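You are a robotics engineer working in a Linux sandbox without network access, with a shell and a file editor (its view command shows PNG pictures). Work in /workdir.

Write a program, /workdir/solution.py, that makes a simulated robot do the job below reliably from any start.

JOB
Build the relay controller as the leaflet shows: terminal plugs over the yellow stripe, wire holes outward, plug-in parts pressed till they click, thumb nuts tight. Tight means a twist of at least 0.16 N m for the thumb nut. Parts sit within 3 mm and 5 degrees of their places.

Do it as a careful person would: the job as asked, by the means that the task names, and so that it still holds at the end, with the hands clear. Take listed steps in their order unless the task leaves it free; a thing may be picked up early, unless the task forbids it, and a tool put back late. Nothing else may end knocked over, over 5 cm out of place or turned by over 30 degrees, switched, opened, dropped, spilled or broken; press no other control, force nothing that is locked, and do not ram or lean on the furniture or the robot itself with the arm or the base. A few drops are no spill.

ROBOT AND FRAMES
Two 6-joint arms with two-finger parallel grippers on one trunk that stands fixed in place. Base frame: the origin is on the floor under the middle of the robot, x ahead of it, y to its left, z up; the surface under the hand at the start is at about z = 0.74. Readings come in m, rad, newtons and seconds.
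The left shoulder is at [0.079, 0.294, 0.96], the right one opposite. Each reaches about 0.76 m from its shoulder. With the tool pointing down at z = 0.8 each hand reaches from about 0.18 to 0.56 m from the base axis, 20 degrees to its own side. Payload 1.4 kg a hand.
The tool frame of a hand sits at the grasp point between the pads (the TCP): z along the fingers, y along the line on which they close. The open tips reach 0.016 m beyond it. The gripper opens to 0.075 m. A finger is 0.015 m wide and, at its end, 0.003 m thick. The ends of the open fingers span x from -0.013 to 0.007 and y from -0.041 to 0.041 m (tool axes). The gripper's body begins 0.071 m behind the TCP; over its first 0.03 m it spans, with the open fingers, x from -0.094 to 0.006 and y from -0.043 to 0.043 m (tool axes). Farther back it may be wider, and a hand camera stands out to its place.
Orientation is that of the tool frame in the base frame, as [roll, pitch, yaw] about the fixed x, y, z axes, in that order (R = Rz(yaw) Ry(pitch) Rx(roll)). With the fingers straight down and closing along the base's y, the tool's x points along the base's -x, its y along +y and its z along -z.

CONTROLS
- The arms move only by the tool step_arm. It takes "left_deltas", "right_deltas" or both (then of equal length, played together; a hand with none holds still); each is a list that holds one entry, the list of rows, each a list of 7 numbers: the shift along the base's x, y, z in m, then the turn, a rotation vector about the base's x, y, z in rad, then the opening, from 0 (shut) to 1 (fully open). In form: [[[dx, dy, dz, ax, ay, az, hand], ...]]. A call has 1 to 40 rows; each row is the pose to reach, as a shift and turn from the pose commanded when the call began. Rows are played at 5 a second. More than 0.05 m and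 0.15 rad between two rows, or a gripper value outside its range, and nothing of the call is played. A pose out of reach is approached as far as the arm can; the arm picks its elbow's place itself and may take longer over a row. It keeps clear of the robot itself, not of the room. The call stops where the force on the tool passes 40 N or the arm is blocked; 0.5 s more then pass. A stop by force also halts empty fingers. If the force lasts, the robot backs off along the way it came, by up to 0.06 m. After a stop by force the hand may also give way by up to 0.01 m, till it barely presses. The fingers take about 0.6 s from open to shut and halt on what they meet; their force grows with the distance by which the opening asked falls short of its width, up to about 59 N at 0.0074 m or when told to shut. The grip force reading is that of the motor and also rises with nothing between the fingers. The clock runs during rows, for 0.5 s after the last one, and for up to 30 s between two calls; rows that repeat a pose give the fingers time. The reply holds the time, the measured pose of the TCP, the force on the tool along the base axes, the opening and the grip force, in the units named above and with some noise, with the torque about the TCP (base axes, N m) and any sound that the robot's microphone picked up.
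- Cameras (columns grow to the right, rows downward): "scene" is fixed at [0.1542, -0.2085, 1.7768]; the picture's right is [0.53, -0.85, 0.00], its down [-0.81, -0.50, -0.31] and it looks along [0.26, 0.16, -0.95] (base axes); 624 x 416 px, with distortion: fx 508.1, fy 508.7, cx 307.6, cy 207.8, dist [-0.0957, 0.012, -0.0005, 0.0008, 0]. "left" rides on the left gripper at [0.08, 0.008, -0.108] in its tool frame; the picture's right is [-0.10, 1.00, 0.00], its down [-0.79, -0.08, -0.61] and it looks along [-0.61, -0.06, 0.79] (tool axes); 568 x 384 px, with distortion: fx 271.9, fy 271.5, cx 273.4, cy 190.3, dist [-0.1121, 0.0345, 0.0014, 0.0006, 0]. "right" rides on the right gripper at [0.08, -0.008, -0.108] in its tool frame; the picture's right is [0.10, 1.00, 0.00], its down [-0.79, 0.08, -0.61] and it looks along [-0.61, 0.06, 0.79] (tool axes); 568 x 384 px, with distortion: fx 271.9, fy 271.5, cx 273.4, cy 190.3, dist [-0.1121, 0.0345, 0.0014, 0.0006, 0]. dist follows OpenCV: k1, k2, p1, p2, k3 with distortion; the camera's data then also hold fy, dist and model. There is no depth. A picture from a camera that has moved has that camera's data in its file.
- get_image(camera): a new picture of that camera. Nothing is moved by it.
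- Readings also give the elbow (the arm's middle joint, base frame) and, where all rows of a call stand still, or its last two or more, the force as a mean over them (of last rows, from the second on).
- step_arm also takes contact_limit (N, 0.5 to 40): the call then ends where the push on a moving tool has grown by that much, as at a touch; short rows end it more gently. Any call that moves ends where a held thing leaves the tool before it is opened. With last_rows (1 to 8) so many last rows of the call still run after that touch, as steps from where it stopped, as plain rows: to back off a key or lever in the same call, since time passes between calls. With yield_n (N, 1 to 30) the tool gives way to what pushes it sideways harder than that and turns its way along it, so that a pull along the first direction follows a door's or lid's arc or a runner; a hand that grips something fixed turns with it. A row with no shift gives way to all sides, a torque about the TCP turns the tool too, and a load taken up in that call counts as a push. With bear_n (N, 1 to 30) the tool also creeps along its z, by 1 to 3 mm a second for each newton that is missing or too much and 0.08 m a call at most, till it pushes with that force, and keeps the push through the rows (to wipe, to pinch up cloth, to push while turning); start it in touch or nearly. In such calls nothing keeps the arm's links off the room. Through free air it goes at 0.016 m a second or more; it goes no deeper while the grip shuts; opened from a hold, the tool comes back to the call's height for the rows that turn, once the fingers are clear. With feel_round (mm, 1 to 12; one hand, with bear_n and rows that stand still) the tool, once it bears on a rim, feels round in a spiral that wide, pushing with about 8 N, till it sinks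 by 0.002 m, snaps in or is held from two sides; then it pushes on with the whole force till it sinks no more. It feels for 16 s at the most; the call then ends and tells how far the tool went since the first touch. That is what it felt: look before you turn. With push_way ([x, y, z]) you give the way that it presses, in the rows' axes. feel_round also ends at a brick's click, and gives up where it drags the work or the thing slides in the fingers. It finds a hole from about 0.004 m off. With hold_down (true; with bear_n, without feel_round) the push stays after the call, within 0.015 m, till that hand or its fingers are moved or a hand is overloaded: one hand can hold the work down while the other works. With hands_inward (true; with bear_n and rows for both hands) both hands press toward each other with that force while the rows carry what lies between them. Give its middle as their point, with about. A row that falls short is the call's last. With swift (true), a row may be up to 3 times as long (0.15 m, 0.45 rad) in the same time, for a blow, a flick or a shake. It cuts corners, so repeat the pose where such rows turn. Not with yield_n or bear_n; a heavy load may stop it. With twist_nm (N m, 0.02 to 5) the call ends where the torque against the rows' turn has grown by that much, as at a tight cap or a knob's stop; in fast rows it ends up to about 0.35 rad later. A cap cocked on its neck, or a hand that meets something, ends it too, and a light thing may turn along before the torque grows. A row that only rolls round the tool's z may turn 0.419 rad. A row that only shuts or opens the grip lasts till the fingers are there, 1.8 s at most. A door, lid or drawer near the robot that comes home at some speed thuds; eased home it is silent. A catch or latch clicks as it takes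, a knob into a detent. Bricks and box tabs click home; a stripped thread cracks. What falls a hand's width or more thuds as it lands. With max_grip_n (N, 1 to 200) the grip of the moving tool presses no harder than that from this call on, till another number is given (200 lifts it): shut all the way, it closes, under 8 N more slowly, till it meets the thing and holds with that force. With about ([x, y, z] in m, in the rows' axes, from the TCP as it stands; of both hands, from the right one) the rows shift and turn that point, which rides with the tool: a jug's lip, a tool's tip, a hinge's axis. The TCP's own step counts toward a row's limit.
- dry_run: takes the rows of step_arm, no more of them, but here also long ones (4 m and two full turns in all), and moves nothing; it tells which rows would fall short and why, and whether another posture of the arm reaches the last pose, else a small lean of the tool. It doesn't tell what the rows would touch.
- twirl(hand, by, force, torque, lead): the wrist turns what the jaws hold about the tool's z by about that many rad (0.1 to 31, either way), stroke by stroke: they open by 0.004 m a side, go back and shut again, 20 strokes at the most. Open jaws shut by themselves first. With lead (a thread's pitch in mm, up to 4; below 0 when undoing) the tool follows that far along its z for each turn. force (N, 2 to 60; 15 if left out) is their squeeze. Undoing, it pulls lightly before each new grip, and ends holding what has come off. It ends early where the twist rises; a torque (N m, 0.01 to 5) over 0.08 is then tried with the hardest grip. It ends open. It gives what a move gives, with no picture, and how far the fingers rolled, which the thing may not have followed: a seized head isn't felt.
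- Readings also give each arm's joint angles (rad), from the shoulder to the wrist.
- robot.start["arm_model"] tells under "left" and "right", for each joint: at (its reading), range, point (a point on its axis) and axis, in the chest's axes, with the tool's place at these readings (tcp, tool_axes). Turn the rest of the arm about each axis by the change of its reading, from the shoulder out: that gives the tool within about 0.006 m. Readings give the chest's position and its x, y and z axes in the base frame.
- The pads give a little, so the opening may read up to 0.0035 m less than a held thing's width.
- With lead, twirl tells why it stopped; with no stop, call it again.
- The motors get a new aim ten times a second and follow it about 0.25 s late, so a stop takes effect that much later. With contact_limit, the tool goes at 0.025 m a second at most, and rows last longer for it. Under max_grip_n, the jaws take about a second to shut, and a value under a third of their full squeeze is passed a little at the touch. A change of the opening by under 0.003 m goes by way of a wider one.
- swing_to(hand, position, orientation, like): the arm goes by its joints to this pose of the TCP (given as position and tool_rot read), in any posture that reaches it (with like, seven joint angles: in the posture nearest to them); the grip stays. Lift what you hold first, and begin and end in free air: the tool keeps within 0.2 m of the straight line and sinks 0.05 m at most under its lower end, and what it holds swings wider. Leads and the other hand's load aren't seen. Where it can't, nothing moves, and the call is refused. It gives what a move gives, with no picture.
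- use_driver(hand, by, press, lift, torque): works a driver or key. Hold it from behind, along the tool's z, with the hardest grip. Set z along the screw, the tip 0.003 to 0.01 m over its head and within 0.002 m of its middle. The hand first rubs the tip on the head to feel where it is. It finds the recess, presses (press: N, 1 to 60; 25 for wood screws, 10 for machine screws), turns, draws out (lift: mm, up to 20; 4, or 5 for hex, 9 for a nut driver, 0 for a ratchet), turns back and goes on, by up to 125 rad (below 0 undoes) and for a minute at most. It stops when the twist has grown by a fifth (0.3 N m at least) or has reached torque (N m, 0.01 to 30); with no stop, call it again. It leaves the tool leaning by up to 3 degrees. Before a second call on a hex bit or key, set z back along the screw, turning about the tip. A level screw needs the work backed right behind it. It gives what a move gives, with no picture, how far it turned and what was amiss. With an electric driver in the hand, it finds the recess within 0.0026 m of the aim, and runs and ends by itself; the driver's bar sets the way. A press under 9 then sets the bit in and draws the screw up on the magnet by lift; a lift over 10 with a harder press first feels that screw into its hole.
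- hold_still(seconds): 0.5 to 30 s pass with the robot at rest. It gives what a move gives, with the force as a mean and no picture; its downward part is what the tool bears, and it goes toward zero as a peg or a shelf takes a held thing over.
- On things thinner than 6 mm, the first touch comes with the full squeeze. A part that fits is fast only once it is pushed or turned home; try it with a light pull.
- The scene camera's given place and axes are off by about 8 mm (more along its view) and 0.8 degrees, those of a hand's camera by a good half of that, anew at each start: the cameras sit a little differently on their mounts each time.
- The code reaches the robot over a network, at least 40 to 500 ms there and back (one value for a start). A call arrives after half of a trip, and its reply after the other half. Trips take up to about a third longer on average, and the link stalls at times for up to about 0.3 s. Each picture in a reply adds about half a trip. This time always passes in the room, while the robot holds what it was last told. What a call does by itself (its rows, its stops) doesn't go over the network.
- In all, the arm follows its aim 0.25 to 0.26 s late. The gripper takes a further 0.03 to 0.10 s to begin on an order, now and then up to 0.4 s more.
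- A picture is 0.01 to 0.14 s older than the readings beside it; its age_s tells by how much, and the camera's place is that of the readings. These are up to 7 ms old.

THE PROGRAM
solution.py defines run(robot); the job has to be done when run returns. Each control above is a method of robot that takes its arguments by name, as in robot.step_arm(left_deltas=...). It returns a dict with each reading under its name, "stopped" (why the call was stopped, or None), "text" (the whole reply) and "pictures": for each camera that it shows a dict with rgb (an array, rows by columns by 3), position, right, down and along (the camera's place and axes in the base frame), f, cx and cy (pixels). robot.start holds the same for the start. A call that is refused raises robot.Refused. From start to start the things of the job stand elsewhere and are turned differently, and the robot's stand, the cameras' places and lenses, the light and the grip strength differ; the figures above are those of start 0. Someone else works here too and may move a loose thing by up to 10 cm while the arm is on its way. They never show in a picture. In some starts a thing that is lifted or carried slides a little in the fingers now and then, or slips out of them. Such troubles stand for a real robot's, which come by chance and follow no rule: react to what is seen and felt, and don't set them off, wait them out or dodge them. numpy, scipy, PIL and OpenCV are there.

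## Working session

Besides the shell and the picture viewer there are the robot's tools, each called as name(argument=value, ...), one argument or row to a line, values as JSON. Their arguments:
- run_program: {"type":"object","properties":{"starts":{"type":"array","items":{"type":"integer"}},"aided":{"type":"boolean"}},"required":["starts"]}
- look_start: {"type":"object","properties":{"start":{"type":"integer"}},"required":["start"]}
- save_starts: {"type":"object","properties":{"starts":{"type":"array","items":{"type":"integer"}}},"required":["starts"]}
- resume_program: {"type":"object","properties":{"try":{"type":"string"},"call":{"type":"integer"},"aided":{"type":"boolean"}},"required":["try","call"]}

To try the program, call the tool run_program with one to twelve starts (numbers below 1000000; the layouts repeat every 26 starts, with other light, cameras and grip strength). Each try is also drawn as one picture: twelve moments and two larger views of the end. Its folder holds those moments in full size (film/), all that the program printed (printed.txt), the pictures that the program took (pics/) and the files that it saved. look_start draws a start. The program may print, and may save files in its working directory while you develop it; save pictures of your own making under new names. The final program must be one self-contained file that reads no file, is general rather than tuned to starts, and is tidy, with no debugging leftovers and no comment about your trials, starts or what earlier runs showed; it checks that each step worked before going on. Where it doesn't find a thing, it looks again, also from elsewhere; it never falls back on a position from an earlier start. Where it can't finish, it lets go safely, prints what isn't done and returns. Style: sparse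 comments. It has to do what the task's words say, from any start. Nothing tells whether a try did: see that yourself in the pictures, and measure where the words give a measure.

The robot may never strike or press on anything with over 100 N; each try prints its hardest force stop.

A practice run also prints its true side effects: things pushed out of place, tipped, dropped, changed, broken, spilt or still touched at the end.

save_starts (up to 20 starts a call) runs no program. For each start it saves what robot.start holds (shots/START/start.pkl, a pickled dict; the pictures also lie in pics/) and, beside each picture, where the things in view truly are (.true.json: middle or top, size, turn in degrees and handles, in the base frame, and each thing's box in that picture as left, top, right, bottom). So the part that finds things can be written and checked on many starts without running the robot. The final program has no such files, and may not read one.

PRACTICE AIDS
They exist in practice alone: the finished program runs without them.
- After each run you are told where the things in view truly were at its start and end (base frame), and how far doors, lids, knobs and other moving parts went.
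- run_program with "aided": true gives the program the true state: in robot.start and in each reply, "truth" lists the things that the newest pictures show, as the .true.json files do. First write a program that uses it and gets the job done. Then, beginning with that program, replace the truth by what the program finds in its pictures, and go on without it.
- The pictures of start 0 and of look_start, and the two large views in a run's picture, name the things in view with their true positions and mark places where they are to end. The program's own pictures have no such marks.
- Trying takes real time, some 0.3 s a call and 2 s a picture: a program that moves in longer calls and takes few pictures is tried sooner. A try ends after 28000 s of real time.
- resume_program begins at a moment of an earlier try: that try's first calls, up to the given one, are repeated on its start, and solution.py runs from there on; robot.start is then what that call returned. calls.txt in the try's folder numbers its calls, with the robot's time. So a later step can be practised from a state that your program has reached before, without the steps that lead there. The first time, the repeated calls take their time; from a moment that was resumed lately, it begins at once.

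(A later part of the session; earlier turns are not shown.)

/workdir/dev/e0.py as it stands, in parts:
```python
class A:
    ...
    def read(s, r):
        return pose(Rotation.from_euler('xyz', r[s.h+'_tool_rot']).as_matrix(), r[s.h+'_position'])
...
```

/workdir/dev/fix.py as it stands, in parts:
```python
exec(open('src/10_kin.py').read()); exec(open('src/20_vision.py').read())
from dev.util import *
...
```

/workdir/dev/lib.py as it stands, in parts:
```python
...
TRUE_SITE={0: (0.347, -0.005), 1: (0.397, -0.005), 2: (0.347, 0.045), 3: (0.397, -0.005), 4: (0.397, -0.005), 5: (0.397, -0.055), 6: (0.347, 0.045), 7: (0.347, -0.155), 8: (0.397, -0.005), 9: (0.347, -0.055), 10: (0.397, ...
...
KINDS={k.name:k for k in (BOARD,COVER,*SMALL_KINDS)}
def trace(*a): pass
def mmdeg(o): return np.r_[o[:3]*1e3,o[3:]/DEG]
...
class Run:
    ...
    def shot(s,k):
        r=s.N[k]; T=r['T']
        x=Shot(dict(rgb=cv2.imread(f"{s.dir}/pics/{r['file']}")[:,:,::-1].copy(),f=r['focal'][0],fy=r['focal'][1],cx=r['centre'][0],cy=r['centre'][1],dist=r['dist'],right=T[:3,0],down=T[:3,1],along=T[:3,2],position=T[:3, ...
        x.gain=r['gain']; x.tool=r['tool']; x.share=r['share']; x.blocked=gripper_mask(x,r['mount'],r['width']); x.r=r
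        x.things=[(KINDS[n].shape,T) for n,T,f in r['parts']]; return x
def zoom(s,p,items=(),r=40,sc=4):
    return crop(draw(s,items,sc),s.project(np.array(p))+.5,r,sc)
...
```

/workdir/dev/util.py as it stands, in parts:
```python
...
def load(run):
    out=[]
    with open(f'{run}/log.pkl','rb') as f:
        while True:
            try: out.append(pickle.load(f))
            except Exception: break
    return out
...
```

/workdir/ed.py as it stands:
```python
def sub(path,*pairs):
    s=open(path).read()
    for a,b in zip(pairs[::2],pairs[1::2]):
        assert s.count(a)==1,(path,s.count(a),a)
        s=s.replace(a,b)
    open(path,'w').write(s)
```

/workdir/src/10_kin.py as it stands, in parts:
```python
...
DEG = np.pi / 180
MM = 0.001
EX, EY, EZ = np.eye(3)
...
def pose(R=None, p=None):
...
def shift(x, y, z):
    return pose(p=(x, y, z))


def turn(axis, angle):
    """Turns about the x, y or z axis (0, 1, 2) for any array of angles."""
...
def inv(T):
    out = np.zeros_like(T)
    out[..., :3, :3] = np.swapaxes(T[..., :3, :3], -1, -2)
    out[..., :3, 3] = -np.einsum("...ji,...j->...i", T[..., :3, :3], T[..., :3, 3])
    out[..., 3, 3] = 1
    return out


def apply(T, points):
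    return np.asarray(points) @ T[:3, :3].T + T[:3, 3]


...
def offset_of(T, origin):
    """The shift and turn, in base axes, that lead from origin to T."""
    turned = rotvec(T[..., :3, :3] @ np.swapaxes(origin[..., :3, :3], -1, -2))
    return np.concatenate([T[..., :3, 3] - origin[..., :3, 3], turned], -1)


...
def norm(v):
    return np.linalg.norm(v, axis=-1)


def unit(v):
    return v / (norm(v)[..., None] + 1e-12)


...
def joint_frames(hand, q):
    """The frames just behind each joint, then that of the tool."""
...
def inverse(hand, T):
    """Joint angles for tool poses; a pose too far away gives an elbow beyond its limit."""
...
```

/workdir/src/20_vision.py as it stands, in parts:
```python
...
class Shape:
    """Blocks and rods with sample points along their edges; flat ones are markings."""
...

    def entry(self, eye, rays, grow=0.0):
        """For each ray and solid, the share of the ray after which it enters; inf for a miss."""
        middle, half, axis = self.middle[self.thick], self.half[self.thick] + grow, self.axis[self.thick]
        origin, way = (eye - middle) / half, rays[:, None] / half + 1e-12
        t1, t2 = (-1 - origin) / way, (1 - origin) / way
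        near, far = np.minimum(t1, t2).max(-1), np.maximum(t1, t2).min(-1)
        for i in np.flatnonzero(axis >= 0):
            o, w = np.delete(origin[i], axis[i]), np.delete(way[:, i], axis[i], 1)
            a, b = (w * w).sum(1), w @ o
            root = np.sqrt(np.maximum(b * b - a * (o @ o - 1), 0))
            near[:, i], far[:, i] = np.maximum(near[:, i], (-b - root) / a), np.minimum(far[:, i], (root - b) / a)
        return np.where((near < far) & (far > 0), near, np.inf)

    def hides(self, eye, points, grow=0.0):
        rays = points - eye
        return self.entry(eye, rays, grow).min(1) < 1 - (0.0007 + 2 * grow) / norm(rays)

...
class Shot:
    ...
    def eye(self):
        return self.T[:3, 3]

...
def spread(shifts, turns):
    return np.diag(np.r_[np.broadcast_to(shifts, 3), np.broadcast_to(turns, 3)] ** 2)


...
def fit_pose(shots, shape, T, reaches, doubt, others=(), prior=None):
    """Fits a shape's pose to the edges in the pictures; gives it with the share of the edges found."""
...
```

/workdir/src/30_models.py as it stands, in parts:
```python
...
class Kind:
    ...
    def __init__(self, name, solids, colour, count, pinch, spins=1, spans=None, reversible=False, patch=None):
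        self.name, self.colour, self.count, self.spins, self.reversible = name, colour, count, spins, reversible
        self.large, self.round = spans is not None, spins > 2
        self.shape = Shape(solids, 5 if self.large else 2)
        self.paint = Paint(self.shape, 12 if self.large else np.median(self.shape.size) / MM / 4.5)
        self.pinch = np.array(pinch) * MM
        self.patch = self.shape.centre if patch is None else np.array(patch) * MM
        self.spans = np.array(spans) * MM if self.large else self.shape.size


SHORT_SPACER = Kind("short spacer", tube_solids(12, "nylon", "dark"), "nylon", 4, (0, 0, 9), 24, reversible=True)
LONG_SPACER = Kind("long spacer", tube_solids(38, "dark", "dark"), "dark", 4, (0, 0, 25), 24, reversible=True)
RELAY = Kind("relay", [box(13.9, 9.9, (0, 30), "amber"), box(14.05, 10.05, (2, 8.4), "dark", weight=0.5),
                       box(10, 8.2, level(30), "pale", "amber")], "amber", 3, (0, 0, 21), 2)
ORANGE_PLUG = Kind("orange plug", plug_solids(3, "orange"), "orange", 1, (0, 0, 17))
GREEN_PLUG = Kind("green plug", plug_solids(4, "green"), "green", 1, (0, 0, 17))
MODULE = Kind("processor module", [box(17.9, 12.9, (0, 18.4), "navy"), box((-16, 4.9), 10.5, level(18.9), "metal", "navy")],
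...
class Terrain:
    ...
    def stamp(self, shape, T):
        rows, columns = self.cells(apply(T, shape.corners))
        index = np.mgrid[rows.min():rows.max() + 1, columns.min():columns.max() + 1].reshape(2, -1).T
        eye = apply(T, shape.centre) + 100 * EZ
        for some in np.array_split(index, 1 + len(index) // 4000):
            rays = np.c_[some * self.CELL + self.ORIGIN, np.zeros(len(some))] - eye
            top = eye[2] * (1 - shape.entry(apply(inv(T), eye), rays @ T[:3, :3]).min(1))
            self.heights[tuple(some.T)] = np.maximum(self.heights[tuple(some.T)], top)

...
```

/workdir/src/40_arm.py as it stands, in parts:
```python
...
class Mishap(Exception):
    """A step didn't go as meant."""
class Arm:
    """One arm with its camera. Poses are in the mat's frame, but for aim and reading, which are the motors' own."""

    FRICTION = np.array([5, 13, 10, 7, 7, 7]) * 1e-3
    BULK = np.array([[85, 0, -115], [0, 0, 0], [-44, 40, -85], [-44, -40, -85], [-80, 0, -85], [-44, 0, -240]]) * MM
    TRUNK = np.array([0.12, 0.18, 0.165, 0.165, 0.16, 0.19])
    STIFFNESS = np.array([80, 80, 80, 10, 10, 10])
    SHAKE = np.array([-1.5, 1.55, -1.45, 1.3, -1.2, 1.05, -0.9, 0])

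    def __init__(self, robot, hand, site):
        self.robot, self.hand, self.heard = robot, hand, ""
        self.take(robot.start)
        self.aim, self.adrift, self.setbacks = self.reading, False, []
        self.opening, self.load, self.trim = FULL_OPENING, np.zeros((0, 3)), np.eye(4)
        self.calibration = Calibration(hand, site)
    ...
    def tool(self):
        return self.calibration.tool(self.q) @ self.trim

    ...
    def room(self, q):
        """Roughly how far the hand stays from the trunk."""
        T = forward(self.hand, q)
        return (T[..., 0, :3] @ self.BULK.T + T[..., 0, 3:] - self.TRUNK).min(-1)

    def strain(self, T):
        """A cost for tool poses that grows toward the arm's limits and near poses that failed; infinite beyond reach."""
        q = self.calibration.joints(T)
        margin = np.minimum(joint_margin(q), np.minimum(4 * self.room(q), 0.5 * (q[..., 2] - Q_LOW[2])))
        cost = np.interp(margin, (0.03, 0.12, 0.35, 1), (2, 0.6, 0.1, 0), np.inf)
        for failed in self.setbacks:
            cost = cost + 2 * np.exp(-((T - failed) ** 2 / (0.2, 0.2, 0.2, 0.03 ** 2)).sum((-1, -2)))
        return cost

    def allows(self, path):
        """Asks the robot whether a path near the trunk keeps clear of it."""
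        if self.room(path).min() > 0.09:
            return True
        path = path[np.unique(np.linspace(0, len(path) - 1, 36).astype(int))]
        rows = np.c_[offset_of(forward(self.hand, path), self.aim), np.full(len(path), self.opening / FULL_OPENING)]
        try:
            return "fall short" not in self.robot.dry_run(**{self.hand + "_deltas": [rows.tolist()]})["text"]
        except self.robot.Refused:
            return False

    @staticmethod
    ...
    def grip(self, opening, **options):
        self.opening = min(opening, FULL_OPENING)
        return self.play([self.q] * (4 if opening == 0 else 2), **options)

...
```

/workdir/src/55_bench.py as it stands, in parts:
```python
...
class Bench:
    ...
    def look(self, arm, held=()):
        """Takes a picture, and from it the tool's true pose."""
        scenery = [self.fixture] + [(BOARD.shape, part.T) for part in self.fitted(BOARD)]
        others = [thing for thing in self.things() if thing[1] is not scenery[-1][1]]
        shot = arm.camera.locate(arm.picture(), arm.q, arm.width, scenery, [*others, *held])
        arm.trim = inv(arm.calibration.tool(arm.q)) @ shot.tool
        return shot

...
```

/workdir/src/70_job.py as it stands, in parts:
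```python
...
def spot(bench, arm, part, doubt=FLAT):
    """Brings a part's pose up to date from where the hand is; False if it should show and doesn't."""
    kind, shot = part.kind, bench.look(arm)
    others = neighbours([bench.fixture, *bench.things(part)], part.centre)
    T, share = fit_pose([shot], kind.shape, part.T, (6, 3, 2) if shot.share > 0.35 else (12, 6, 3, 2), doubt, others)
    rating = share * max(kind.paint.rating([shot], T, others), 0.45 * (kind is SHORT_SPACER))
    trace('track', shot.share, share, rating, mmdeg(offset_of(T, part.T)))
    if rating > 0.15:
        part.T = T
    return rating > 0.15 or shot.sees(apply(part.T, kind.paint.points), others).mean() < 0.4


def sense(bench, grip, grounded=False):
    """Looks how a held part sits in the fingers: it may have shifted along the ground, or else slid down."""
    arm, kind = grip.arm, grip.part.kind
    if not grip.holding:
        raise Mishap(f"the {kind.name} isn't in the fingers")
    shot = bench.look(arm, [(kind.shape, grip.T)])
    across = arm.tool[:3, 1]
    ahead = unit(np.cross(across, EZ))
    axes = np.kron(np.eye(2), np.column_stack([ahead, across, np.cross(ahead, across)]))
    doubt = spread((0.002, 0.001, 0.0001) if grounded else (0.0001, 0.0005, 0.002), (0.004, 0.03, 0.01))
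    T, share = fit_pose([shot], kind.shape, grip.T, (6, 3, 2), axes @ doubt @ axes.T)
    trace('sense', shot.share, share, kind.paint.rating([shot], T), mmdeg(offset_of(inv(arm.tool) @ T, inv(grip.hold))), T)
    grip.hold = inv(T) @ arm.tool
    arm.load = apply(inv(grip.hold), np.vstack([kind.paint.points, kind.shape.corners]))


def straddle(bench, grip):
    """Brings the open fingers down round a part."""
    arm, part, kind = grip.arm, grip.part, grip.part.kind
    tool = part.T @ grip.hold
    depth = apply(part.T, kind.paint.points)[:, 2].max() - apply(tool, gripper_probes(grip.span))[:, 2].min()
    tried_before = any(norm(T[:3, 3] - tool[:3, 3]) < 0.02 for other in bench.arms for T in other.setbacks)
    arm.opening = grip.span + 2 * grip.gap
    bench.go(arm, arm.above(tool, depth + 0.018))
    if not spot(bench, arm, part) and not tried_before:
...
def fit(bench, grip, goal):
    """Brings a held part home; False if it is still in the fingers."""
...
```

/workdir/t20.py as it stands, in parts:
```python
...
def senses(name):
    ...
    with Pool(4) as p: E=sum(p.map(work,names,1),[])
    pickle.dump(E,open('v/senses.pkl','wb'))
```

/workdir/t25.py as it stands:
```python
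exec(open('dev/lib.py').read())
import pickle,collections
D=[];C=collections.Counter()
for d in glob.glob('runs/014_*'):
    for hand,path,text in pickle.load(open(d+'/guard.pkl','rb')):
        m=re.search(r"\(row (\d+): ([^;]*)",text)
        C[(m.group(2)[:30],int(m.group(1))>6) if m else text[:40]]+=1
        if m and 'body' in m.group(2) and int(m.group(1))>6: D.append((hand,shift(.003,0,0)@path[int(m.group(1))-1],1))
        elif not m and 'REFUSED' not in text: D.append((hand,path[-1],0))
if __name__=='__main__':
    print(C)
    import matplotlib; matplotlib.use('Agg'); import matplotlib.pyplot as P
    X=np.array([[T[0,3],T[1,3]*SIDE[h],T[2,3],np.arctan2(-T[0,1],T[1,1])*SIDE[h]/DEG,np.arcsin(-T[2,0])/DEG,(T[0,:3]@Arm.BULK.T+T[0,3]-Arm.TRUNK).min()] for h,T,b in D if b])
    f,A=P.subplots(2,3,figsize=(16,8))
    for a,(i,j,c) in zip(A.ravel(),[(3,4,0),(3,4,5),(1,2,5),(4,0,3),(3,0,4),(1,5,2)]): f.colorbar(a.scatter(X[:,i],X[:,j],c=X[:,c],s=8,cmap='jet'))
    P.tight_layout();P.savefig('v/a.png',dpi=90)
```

View /workdir/v/a.png

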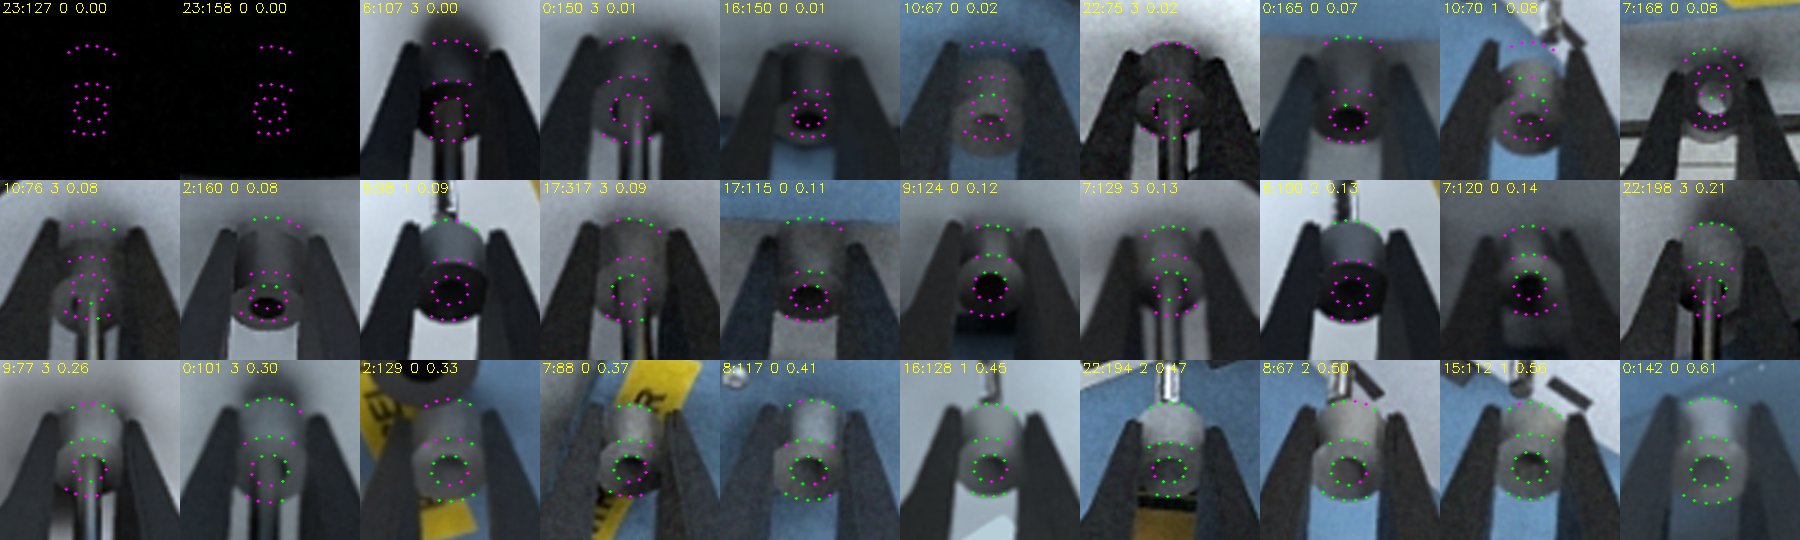

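```bash
cd /workdir && cat > t26.py <<'E'
src=open('t25.py').read().split("if __name__")[0]; exec(src)
from scipy.optimize import least_squares
M=np.diag([1,-1,1,1.])
T=np.array([t if h=='left' else M@t@M for h,t,b in D]); B=np.array([b for h,t,b in D])>0
q=inverse('left',T); F=joint_frames('left',q)
def scat(x,y,c,name):
    im=np.zeros((330,520,3),np.uint8); n=lambda v:(v-v.min())/(np.ptp(v)+1e-9)
    col=cv2.applyColorMap(np.uint8(n(c)*255)[:,None],cv2.COLORMAP_JET)[:,0]
    for a,b,k in zip(n(x),n(y),col): cv2.circle(im,(int(10+a*500),int(320-b*295)),2,k.tolist(),-1)
    cv2.putText(im,name+' x%.2f..%.2f y%.3f..%.3f c%.2f..%.2f'%(x.min(),x.max(),y.min(),y.max(),c.min(),c.max()),(2,12),0,.42,(255,255,255),1); return im
if __name__=='__main__':
    W=F[4][B,:3,3]; E=F[3][B,:3,3]; G=(T@shift(-.044,0,-.08))[B,:3,3]; Cm=(T@shift(.08,0,-.108))[B,:3,3]; P=T[B,:3,3]
    ims=[scat(W[:,1],W[:,0],W[:,2],'j5 y,x,z'),scat(E[:,1],E[:,0],E[:,2],'j4'),scat(G[:,1],G[:,0],G[:,2],'grip'),scat(E[:,2],E[:,0],abs(E[:,1]),'j4 z,x'),scat(G[:,2],G[:,0],abs(G[:,1]),'grip z,x'),scat(Cm[:,1],Cm[:,0],Cm[:,2],'cam')]
    cv2.imwrite('v/a.png',np.vstack([np.hstack(ims[:3]),np.hstack(ims[3:])]))
E
python t26.py
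```

```text
(no output)
```

View /workdir/v/a.png

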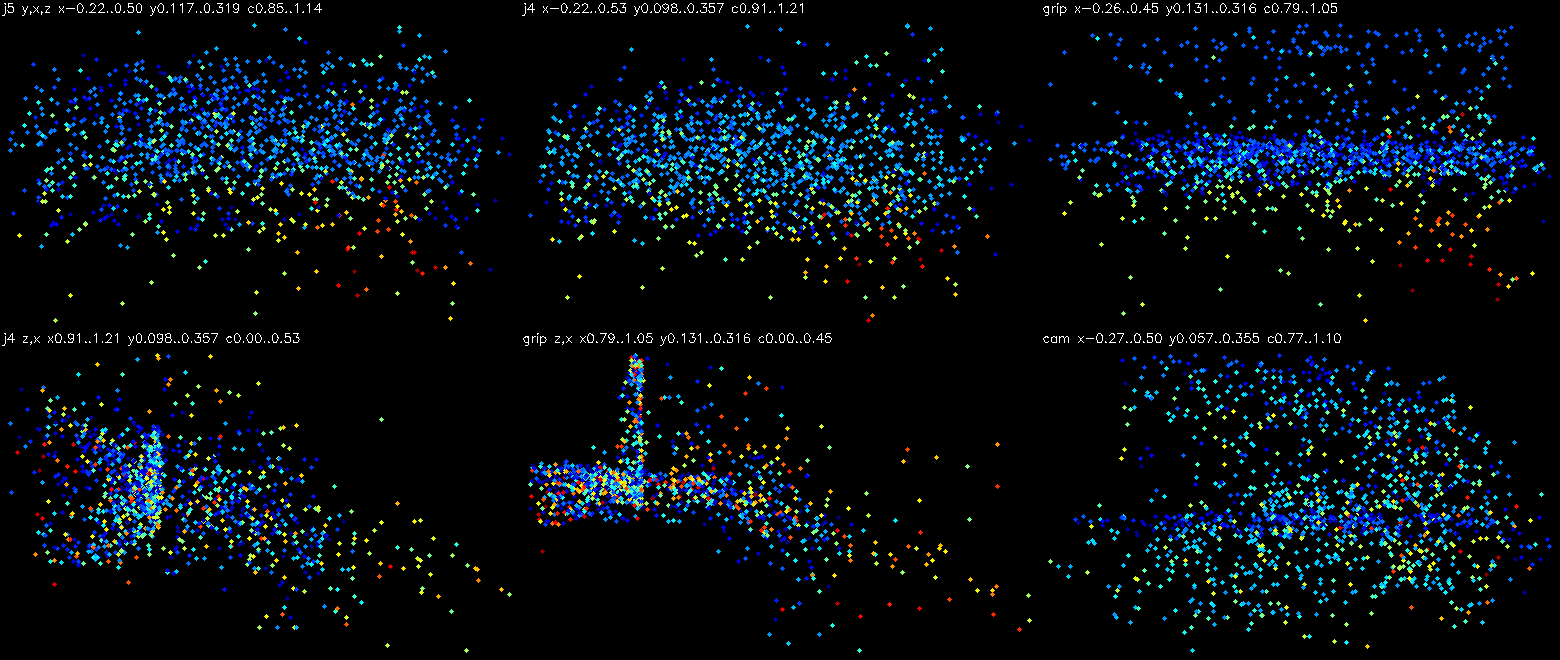

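```bash
cd /workdir && cat > t27.py <<'E'
exec(open('t26.py').read().split("if __name__=='__main__':\n    W")[0])
def room(p,T):
    S=p[2:].reshape(-1,4); w=S[:,:3]@np.swapaxes(T[:,:3,:3],1,2)+T[:,None,:3,3]
    dx,dz=w[...,0]-p[0],w[...,2]-p[1]
    return np.hypot(np.maximum(dx,0),np.maximum(dz,0))+np.minimum(np.maximum(dx,dz),0)-S[:,3]
def res(p):
    r=room(p,T).min(1); return np.r_[np.where(B,r,np.minimum(r,0)),(p-p0)*.01]
for S in ([[80,0,-108,70],[-44,0,-80,90],[0,0,0,50],[-44,0,-170,70]],[[80,0,-108,70],[-44,20,-80,70],[-44,-20,-80,70],[0,0,0,50],[-44,0,-170,70]]):
  for x0,z0 in ((.13,.86),(.15,.8),(.1,.9)):
    p0=np.r_[x0,z0,np.array(S).ravel()*1e-3]
    p=p0
    for sc in (.02,.006,.002): p=least_squares(res,p,loss='cauchy',f_scale=sc).x
    r=room(p,T); m=r.min(1)
    print((p*1e3).round(),np.percentile(m[B]*1e3,[1,5,25,50,75,95,99]),np.bincount(r.argmin(1)[B]))
E
python t27.py
```

```text
[ 148.  859.   88.    9. -128.   26.  -43.   -6.  -59.   80.   -6.   46.  -55.   32.  -35.    1. -180.   48.] [-32.22 -14.28  -3.61   0.22   3.95  19.48  64.26] [266 862 225  19]
[ 148.  859.   88.    9. -128.   26.  -43.   -6.  -58.   80.   -6.   46.  -55.   32.  -35.    1. -180.   48.] [-32.23 -14.28  -3.61   0.2    3.93  19.43  64.19] [266 862 225  19]
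[ 148.  859.   88.    9. -128.   26.  -43.   -6.  -58.   80.   -6.   46.  -55.   32.  -35.    1. -180.   48.] [-32.23 -14.28  -3.61   0.2    3.93  19.43  64.19] [267 861 225  19]
[ 142.  853.   88.    9. -125.   32.  -89.   67.  -54.   15.  -89.  -55.  -60.   27.  -25.   -0.  -60.   85.  -35.    1. -178.   55.] [-30.73 -19.53  -3.55  -0.22   2.05  14.24  61.26] [251  56 262 783  20]
[ 142.  856.   90.    9. -128.   31.  -17.   40.  -49.   49.  -86.  -52.  -60.   31.  -18.  -37.  -45.   50.  -24.    2. -176.   64.] [-15.16  -7.42  -2.28   0.35   2.95  25.57  76.82] [282 338 284 441  27]
[ 147.  858.   88.    9. -128.   27.   -5.   48.  -58.   32.  -43.   -7.  -59.   81.   -7.   33.   -5.   28.  -41.    2. -181.   44.] [-32.05 -14.32  -4.2   -0.01   3.4   16.61  62.18] [264 161 815 114  18]
```

```bash
cd /workdir && cat > t27.py <<'E'
exec(open('t26.py').read().split("if __name__=='__main__':\n    W")[0])
def room(p,T):
    S=p[2:].reshape(-1,4); S=np.vstack([S,S*[1,-1,1,1]]); w=S[:,:3]@np.swapaxes(T[:,:3,:3],1,2)+T[:,None,:3,3]
    dx,dz=w[...,0]-p[0],w[...,2]-p[1]
    return np.hypot(np.maximum(dx,0),np.maximum(dz,0))+np.minimum(np.maximum(dx,dz),0)-S[:,3]
def res(p):
    r=room(p,T).min(1); return np.r_[np.where(B,r,np.minimum(r,0)),(p-p0)*.02]
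best=None
for S in ([[90,10,-128,30],[-90,60,-58,20],[0,60,-58,20],[0,38,10,20],[-44,0,-170,50]],[[90,10,-128,30],[-90,60,-58,20],[0,60,-58,20],[0,38,10,20],[-44,0,-170,50],[-90,50,-90,20],[0,50,-90,20]]):
  for x0,z0 in ((.15,.86),(.16,.87)):
    p0=np.r_[x0,z0,np.array(S).ravel()*1e-3]
    p=p0
    for sc in (.006,.002): o=least_squares(res,p,loss='cauchy',f_scale=sc); p=o.x
    r=room(p,T); m=r.min(1); low=B&(T[:,2,3]<.79)
    print((p*1e3).round(),np.percentile(m[B]*1e3,[1,5,25,50,75,95,99]),np.percentile(m[low]*1e3,[1,5,95,99]),np.bincount(r.argmin(1)[B]%len(S)))
    if best is None: best=p
m=room(best,T).min(1)[B].clip(-.02,.05); P=T[B]; yaw=np.arctan2(-P[:,0,1],P[:,1,1]); tilt=np.arcsin(-P[:,2,0]); W=F[4][B,:3,3]; E=F[3][B,:3,3]; Cm=(P@shift(.09,0,-.128))[:,:3,3]
ims=[scat(P[:,1,3],P[:,2,3],m,'y z'),scat(yaw,tilt,m,'yaw tilt'),scat(W[:,0],W[:,2],m,'wrist x z'),scat(W[:,1],W[:,0],m,'wrist y x'),scat(Cm[:,0],Cm[:,2],m,'cam x z'),scat(Cm[:,1],Cm[:,0],m,'cam y x')]
cv2.imwrite('v/a.png',np.vstack([np.hstack(ims[:3]),np.hstack(ims[3:])]))
E
python t27.py
```

```text
[ 132.  855.  110.    5. -126.   21.  -89.   56.  -60.   36.    4.   60.  -58.   33.  -13.   35.  -25.   49.  -32.   -0. -184.   65.] [-17.35  -7.38  -1.85   0.31   2.61  17.04  64.03] [-20.34  -8.48   8.16  12.79] [251 376 413 313  19]
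[ 132.  856.  110.    5. -126.   21.  -89.   56.  -60.   36.    3.   58.  -58.   34.  -13.   35.  -25.   48.  -35.   -0. -183.   63.] [-17.38  -7.1   -1.76   0.29   2.56  16.96  63.69] [-20.37  -8.51   8.11  12.68] [252 377 426 298  19]
[ 132.  854.  109.    5. -125.   22.  -89.   58.  -58.   34.    6.   59.  -48.   29.  -14.   35.  -24.   49.  -30.    0. -184.   68.  -74.   23.  -95.   49.    4.   62.  -63.   30.] [-16.94  -6.7   -1.69   0.31   2.56  16.82  64.11] [-19.73  -8.22   7.65  12.97] [249 356 206 276  18  18 249]
[ 132.  853.  109.    5. -125.   23.  -89.   57.  -58.   35.    9.   55.  -35.   27.  -15.   38.  -17.   44.  -33.   -0. -184.   66.  -74.   24.  -93.   49.    4.   61.  -61.   32.] [-16.81  -6.66  -1.57   0.27   2.54  17.54  63.63] [-19.56  -7.98   7.6   13.22] [250 358 170 211  18  19 346]
```

View /workdir/v/a.png

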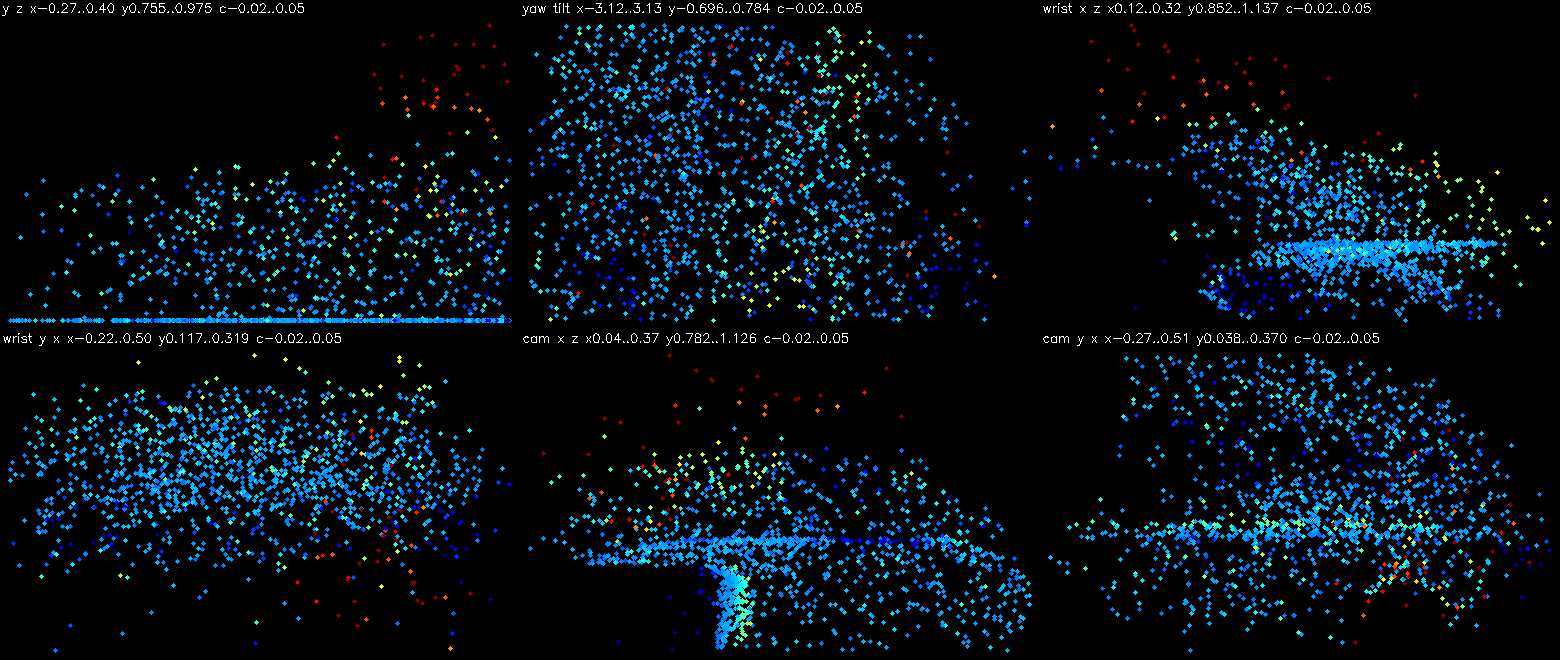

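```bash
cd /workdir && ls runs/013_start0 && python - <<'E'
exec(open('dev/lib.py').read())
import pickle
E={(e['run'][9:],e['pic']):e for e in pickle.load(open('v/senses.pkl','rb'))}
Rs={}; ims=[]; ims2=[]
for key in [('0',214),('0',216),('22',342),('22',316),('10',261),('8',262),('7',337)]:
    e=E[key]
    R=Rs.get(e['run']) or Rs.setdefault(e['run'],Run(e['run'])); s=R.shot(e['pic'])
    b=max(e['fits'],key=lambda f:f[0]*f[1])
    for T,out,sh,ra in ((e['T'],ims,e['share'],e['rating']),(b[2],ims2,b[0],b[1])):
        im=zoom(s,apply(e['T'],RELAY.shape.centre),[(RELAY.shape,T)],44,3); cv2.putText(im,'%s:%d %.2f %.2f %s'%(*key,sh,ra,mmdeg(e['axes'].T@offset_of(T,e['T']))[[0,2]].round()),(2,12),0,.45,(0,255,255),1); out.append(im)
cv2.imwrite('v/a.png',np.vstack([np.hstack(ims),np.hstack(ims2)]))
for name in ('013_start23','013_start2','013_start7','013_start22','013_start9'):
    R=Run(name); site=np.r_[TRUE_SITE[int(name[9:])],.748]; X=[]
    for k,r in R.N.items():
        p=r['T'][:3,3]+site
        if p[0]<.15 and p[2]<.9: X.append([p[0]*1e3,p[2]*1e3,(cv2.imread(f"{R.dir}/pics/{r['file']}")[100:200,230:330].max(-1)<12).mean()])
    if X: print(name,[tuple(x) for x in np.unique((np.array(X)/[5,5,1]).round().astype(int)*[5,5,1],axis=0).tolist()][:22])
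E
```

```text
calls.txt
film
film.png
log.pkl
pics
printed.txt
solution.py
trace.txt
013_start23 [(135, 895, 0), (140, 870, 1), (140, 895, 0)]
013_start2 [(130, 870, 1), (135, 865, 1), (135, 870, 1), (145, 865, 1), (145, 870, 1), (150, 865, 1), (150, 870, 1)]
013_start7 [(130, 880, 0), (130, 885, 0), (130, 895, 0), (135, 875, 0), (140, 880, 0), (140, 885, 0), (140, 895, 0), (140, 900, 0), (145, 880, 0), (145, 885, 0), (145, 890, 0), (145, 900, 0), (150, 880, 0), (150, 885, 0)]
013_start9 [(140, 880, 0)]
```

View /workdir/v/a.png

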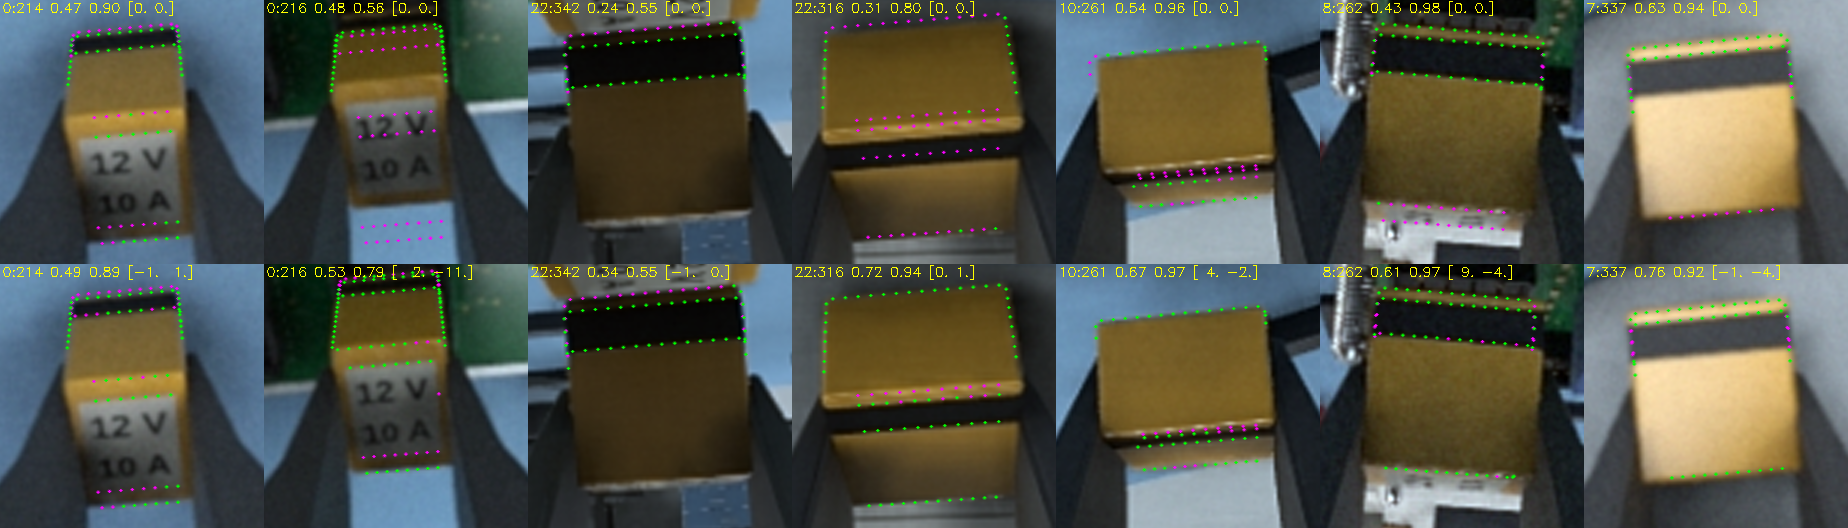

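```bash
cd /workdir && cat ed.py && cat t10.py && python - <<'E'
from ed import sub
sub('src/20_vision.py','''    def entry(self, eye, rays, grow=0.0):
        """For each ray and solid, the share of the ray after which it enters; inf for a miss."""
        middle, half, axis = self.middle[self.thick], self.half[self.thick] + grow, self.axis[self.thick]
''','''    def entry(self, eye, rays, grow, solids):
        """For each ray and each of these solids, the share of the ray after which it enters; inf for a miss."""
        middle, half, axis = self.middle[solids], self.half[solids] + grow, self.axis[solids]
''','self.entry(eye, rays, grow).min(1)','self.entry(eye, rays, grow, self.thick).min(1)')
sub('src/30_models.py','rays @ T[:3, :3]).min(1))','rays @ T[:3, :3], 1e-5, ...).min(1))',
'''        self.shape = Shape(solids, 5 if self.large else 2)
''','''        self.shape = self.shaded = Shape(solids, 5 if self.large else 2)
''','''        self.spans = np.array(spans) * MM if self.large else self.shape.size
''','''        self.spans = np.array(spans) * MM if self.large else self.shape.size
        if colour == "nylon":
            self.shaded = Shape([dict(solids[0], colour="any"), *(dict(s, outside="any") for s in solids[1:])], 2)

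    def track(self, shot, T, reaches, doubt, others=()):
        """Fits and rates the pose of such a part under the hand, in whose shade nylon shows no colour to go by."""
        T, share = fit_pose([shot], self.shaded, T, reaches, doubt, others)
        return T, share * (self.paint.rating([shot], T, others) if self.shaded is self.shape else 0.8)
''')
sub('src/40_arm.py','''    BULK = np.array([[85, 0, -115], [0, 0, 0], [-44, 40, -85], [-44, -40, -85], [-80, 0, -85], [-44, 0, -240]]) * MM
    TRUNK = np.array([0.12, 0.18, 0.165, 0.165, 0.16, 0.19])
''','''    # Balls round the hand, its camera and the line of sight, and the x and z of the trunk's upper front edge.
    BULK = np.array([(x, side * y, z, radius) for side in (1, -1) for x, y, z, radius in (
        (110, 5, -126, 23), (70, 0, -95, 22), (-89, 56, -60, 36), (4, 60, -58, 33), (-13, 35, -25, 49), (-32, 0, -184, 65))]) * MM
    TRUNK = np.array([0.132, 0.855])
''','''        return (T[..., 0, :3] @ self.BULK.T + T[..., 0, 3:] - self.TRUNK).min(-1)
''','''        gaps = self.BULK[:, :3] @ np.swapaxes(T[..., :3:2, :3], -1, -2) + T[..., None, :3:2, 3] - self.TRUNK
        return (norm(np.maximum(gaps, 0)) - self.BULK[:, 3]).min(-1)
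''','np.minimum(4 * self.room(q), ','np.minimum(0.04 + 6 * self.room(q), ',
'''        """Asks the robot whether a path near the trunk keeps clear of it."""
        if self.room(path).min() > 0.09:
            return True
''','''        """Asks the robot whether a path keeps clear of its own body."""
''','''FULL_OPENING)]
        try:
            return "fall short"''','''FULL_OPENING)]
        for before, row in zip(rows[:, 3:6], rows[1:, 3:6]):
            if norm(row - before) > np.pi:
                row -= 2 * np.pi * unit(row)
        try:
            return "fall short"''')
sub('src/70_job.py','''    T, share = fit_pose([shot], kind.shape, part.T, (6, 3, 2) if shot.share > 0.35 else (12, 6, 3, 2), doubt, others)
    rating = share * max(kind.paint.rating([shot], T, others), 0.45 * (kind is SHORT_SPACER))
    trace('track', shot.share, share, rating, mmdeg(offset_of(T, part.T)))
''','''    T, rating = kind.track(shot, part.T, (6, 3, 2) if shot.share > 0.35 else (12, 6, 3, 2), doubt, others)
    trace('track', shot.share, rating, mmdeg(offset_of(T, part.T)))
''')
s=open('src/70_job.py').read()
a=s.index('def sense('); b=s.index('def straddle(')
s=s[:a]+'''def pose_in_hand(kind, shot, T, grounded):
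    """A held part may have stayed, shifted along the ground, slid down or swung; gives the likeliest pose and its rating."""
    across, pivot = shot.tool[:3, 1], shot.tool @ TO_PINCH
    ahead = unit(np.cross(across, EZ))
    up = np.cross(ahead, across)
    axes = np.kron(np.eye(2), np.column_stack([ahead, across, up]))
    shifted, slid = (axes @ spread(np.array(d) * MM, (0.004, 0.03, 0.01)) @ axes.T for d in ((2, 1, 0.1), (0.1, 0.5, 2)))
    usual = shifted if grounded else slid
    guesses = [(1, np.eye(4), usual),
               *((0.85 if grounded else 0.65, pose(p=a * MM * ahead), shifted) for a in (-9, -6, -3, 3, 6, 9)),
               *((0.55 if grounded else 0.85, pose(p=-a * MM * up), slid) for a in (3, 6, 9, 12)),
               *((0.65, pivot @ turn(1, a * DEG) @ inv(pivot), usual) for a in (-36, -24, -12, 12, 24, 36))]
    fits = [(odds, *kind.track(shot, move @ T, (5, 3, 2), doubt)) for odds, move, doubt in guesses]
    return max(fits, key=lambda fit: fit[0] * (fit[2] + 0.1))[1:]


def sense(bench, grip, grounded=False):
    """Looks how a held part sits in the fingers."""
    arm, kind = grip.arm, grip.part.kind
    if not grip.holding:
        raise Mishap(f"the {kind.name} isn't in the fingers")
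    shot = bench.look(arm, [(kind.shape, grip.T)])
    T, rating = pose_in_hand(kind, shot, grip.T, grounded)
    trace('sense', shot.share, rating, grounded, mmdeg(offset_of(inv(arm.tool) @ T, inv(grip.hold))), T)
    grip.hold = inv(T) @ arm.tool
    arm.load = apply(inv(grip.hold), np.vstack([kind.paint.points, kind.shape.corners]))


'''+s[b:]
open('src/70_job.py','w').write(s)
E
cat > t28.py <<'E'
exec(open('dev/lib.py').read())
import pickle,time,warnings; warnings.filterwarnings('ignore')
from multiprocessing import Pool
E=[e for e in pickle.load(open('v/senses.pkl','rb')) if e['n']<2 and not(e['run']=='013_start0' and e['pic']>270)]
def work(name):
    R=Run(name); out=[]
    for e in E:
        if e['run']==name:
            s=R.shot(e['pic']); k=KINDS[e['kind']]; t=time.time(); T,r=pose_in_hand(k,s,e['T'],e['n']==0); t=time.time()-t
            o=mmdeg(e['axes'].T@offset_of(T,e['T']))[[0,2,4]]; im=None
            if norm(o[:2])>2.5 or abs(o[2])>6:
                im=zoom(s,apply(T,k.shape.centre),[(k.shaded,T)],36,2); cv2.putText(im,'%s:%d %d %.2f'%(name[9:],e['pic'],e['n'],r),(2,10),0,.38,(0,255,255),1); cv2.putText(im,'%d %d %d'%tuple(o.round()),(2,140),0,.4,(0,255,255),1)
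            out.append((e['kind'],r,t,im))
    return out
with Pool(2) as p: O=sum(p.map(work,sorted({e['run'] for e in E}),1),[])
for k in KINDS: print(k,np.percentile([o[1] for o in O if o[0]==k],[0,5,25,50]),np.mean([o[2] for o in O if o[0]==k]).round(2))
ims=[o[3] for o in sorted(O,key=lambda o:o[0]) if o[3] is not None]; print(len(ims),len(O))
while len(ims)%11: ims.append(0*ims[0])
cv2.imwrite('v/a.png',np.vstack([np.hstack(ims[i:i+11]) for i in range(0,len(ims),11)]))
E
python t28.py
```

```text
def sub(path,*pairs):
    s=open(path).read()
    for a,b in zip(pairs[::2],pairs[1::2]):
        assert s.count(a)==1,(path,s.count(a),a)
        s=s.replace(a,b)
    open(path,'w').write(s)
exec(open('dev/lib.py').read())
import pickle,time,sys
def mock(d):
    D=pickle.load(open(d+'/bench.pkl','rb')); b=Bench.__new__(Bench); b.parts=[Part(KINDS[n],T) for n,T in D['parts']]; b.terrains={}; b.fixture=(FIXTURE,np.eye(4)); b.floor=Terrain([b.fixture]); b.fixed=Terrain([(LEAFLET,D['leaflet'])],b.floor); b.arms=[]
    for h,site,x in D['cal']:
        a=Arm.__new__(Arm); a.hand=h; a.calibration=Calibration(h,site); a.calibration.x=x; a.setbacks=[]; b.arms.append(a)
    return b
def goals(kind):
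    if kind.name in SOCKETS: return [shift(x*MM,y*MM,BOARD_Z+SEAT_Z) for x,y in SOCKETS[kind.name]]
    z={SHORT_SPACER:PLATE_Z,BOARD:BOARD_Z,LONG_SPACER:BOARD_Z+.0016,COVER:COVER_Z,NUT:COVER_Z+.003}[kind]
    return [shift(0,0,z)] if kind.large else [shift(*s,z) for s in STUDS]
tl=lambda T:np.arccos(-T[2,2].clip(-1,1))/DEG*np.sign(-T[2,0]+1e-9)
for d in sorted(glob.glob(f'runs/{sys.argv[1]}')):
    b=mock(d); t0=time.time(); out=d[-7:]+' %d: '%len(b.parts)
    for kind in (SHORT_SPACER,BOARD,RELAY,ORANGE_PLUG,GREEN_PLUG,MODULE,LONG_SPACER,COVER,NUT):
        Gs=goals(kind)
        for it in range(12):
            if not b.loose(kind): break
            plan=Plan(b,kind,Gs); g=min((plan.taking(p) for p in b.loose(kind)),key=lambda g:g.cost); p=g.part
            if not np.isfinite(g.cost): out+=f'\n   NOGRIP {kind.name} {fmt(p.T)}\n'; b.parts.remove(p); continue
            b.parts.remove(p); goal,c=plan.fitting(g.arm,g.hold,g.span,b.terrain()); s='%s%s%.0f(%d>'%(kind.name[0].upper(),g.arm.hand[0],g.cost,tl(p.T@g.hold))
            T,rest,c2=plan.leaving(g) if c>REGRIP_COST else (0,0,np.inf)
            if goal is not None and c<=c2: p.T=goal; p.fitted=True; Gs=[G for G in Gs if norm(G[:2,3]-goal[:2,3])>.01]; s+='%d) '%tl(goal@g.hold)
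            elif T is None: out+='NOLEAVE '; continue
            else: p.T=tidied(kind,rest); s+='%d@%d,%d) '%(tl(T@g.hold),*rest[:2,3]*1e3)
            if g.cost>2.5: out+=s
            b.parts.append(p)
    print(out,'%.1fs'%(time.time()-t0))
board [0.43 0.5  0.54 0.6 ] 0.23
cover [0.5  0.53 0.62 0.71] 0.14
relay [0.09 0.25 0.41 0.48] 0.12
processor module [0.   0.04 0.35 0.56] 0.11
green plug [0.46 0.71 0.93 1.07] 0.11
orange plug [0.05 0.42 0.69 0.75] 0.1
thumb nut [0.03 0.36 0.61 0.78] 0.1
long spacer [0.22 0.44 0.63 0.76] 0.09
short spacer [0.09 0.28 0.38 0.42] 0.06
17 526
```

View /workdir/v/a.png

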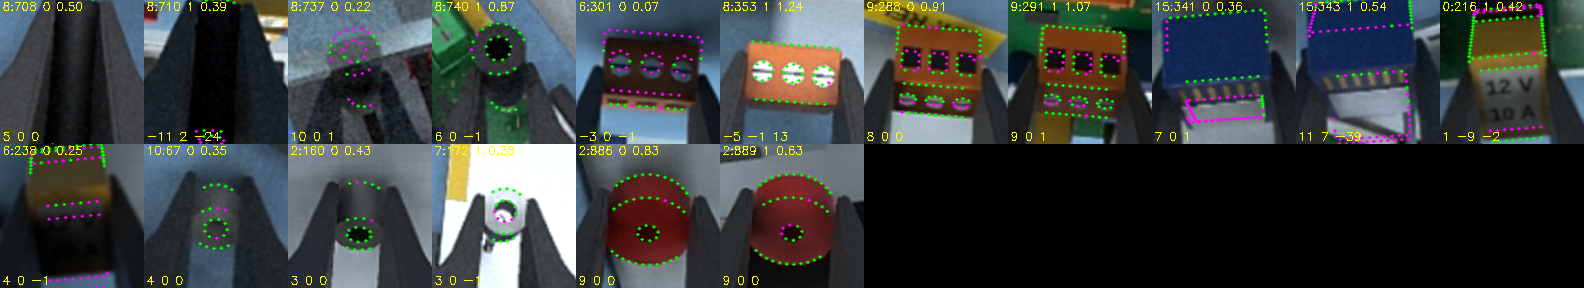

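```bash
cd /workdir && grep -h " press " runs/013_start{2,6,7,8,9,10,15,17,22,23}/trace.txt runs/012*/trace.txt | awk '{print $5, ($NF=="snap")}' | sort | uniq -c; for s in 2 7 8 9 10 15 17 22 23; do echo -n "S$s: "; awk '$4=="started"{printf "st "} $4=="screw"{l=$6"/"$8} $4=="===="&&l{printf "[%s] ",l; l=""} END{print "["l"]"}' runs/013_start$s/trace.txt; done; for s in 2 9 17; do echo -n "S$s dives: "; awk '$4=="===="{if(n>3)printf "%s@%s:%d ",k,c,n; n=0;k=$5;c=$1} $4=="dive"{n++} END{print k,n}' runs/013_start$s/trace.txt; done; grep -B9 -m2 "isn't in the fingers" runs/013_start17/trace.txt | grep -vE "inspect|track" | cut -c1-140
```

```text
      4 10 0
     86 10 1
      4 17 0
      4 24 0
      3 30 0
      1 30 1
S2: st [2274/0.480] st [2274/0.550] st st st st st st st st st st st st [2879/0.030] st [5159/0.470] st [2284/0.520]
S7: st [2294/0.630] st [2274/0.530] []
S8: st [2274/0.520] st [2294/0.630] st [2279/0.440] st [2264/0.460]
S9: st [2314/0.480] st [2269/0.470] st [2279/0.470] []
S10: st [2274/0.490] st [2289/0.580] st [2274/0.460] st [2369/0.710]
S15: st [2284/0.610] st [2274/0.540] st [2284/0.490] st [2419/0.550]
S17: st [2274/0.450] st st st [724/0.070] st [2279/0.430] []
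S22: st [2324/0.520] st [2364/0.450] st [2274/0.510] st [2294/0.460]
S23: st [2289/0.620] st [2279/0.450] st [2294/0.520] st [2274/0.500]
S2 dives: short@128:7 thumb@820:14 thumb 1
S9 dives: orange@242:14 thumb 0
S17 dives: thumb@718:14 thumb 0
 107  155.1 127 confirm short spacer True
 112  163.7 133 ==== short spacer right 11.215 0.011 <195.7 -402.7 -1.6 | -89.9 -90.0 0.0> <197.3 -387.3 16.9 | -159.2 43.1 104.6>
 115  173.4 136 down [1.1 -1.5 -0.7]
 116  173.4 138 miss [0.3 -2.6 0.6]
 117  174.9 138 gripped 0.000 12.800
 117  174.9 138 MISHAP the short spacer isn't in the fingers
--
 130  191.7 154 ==== short spacer right 16.380 0.011 <191.6 -391.8 -1.6 | 95.5 -90.0 0.0> <190.0 -406.5 11.7 | -171.7 43.8 -101.2>
 133  198.0 156 down [1.2 3.1 2.0]
 134  198.0 158 miss [-0.2 4.6 3.5]
 135  200.9 158 miss [-2.2 -0.4 -0.3]
 136  202.3 158 miss [-0.2 -4.5 -0.4]
 138  205.3 158 gripped 0.000 12.800
 138  205.3 158 MISHAP the short spacer isn't in the fingers
```

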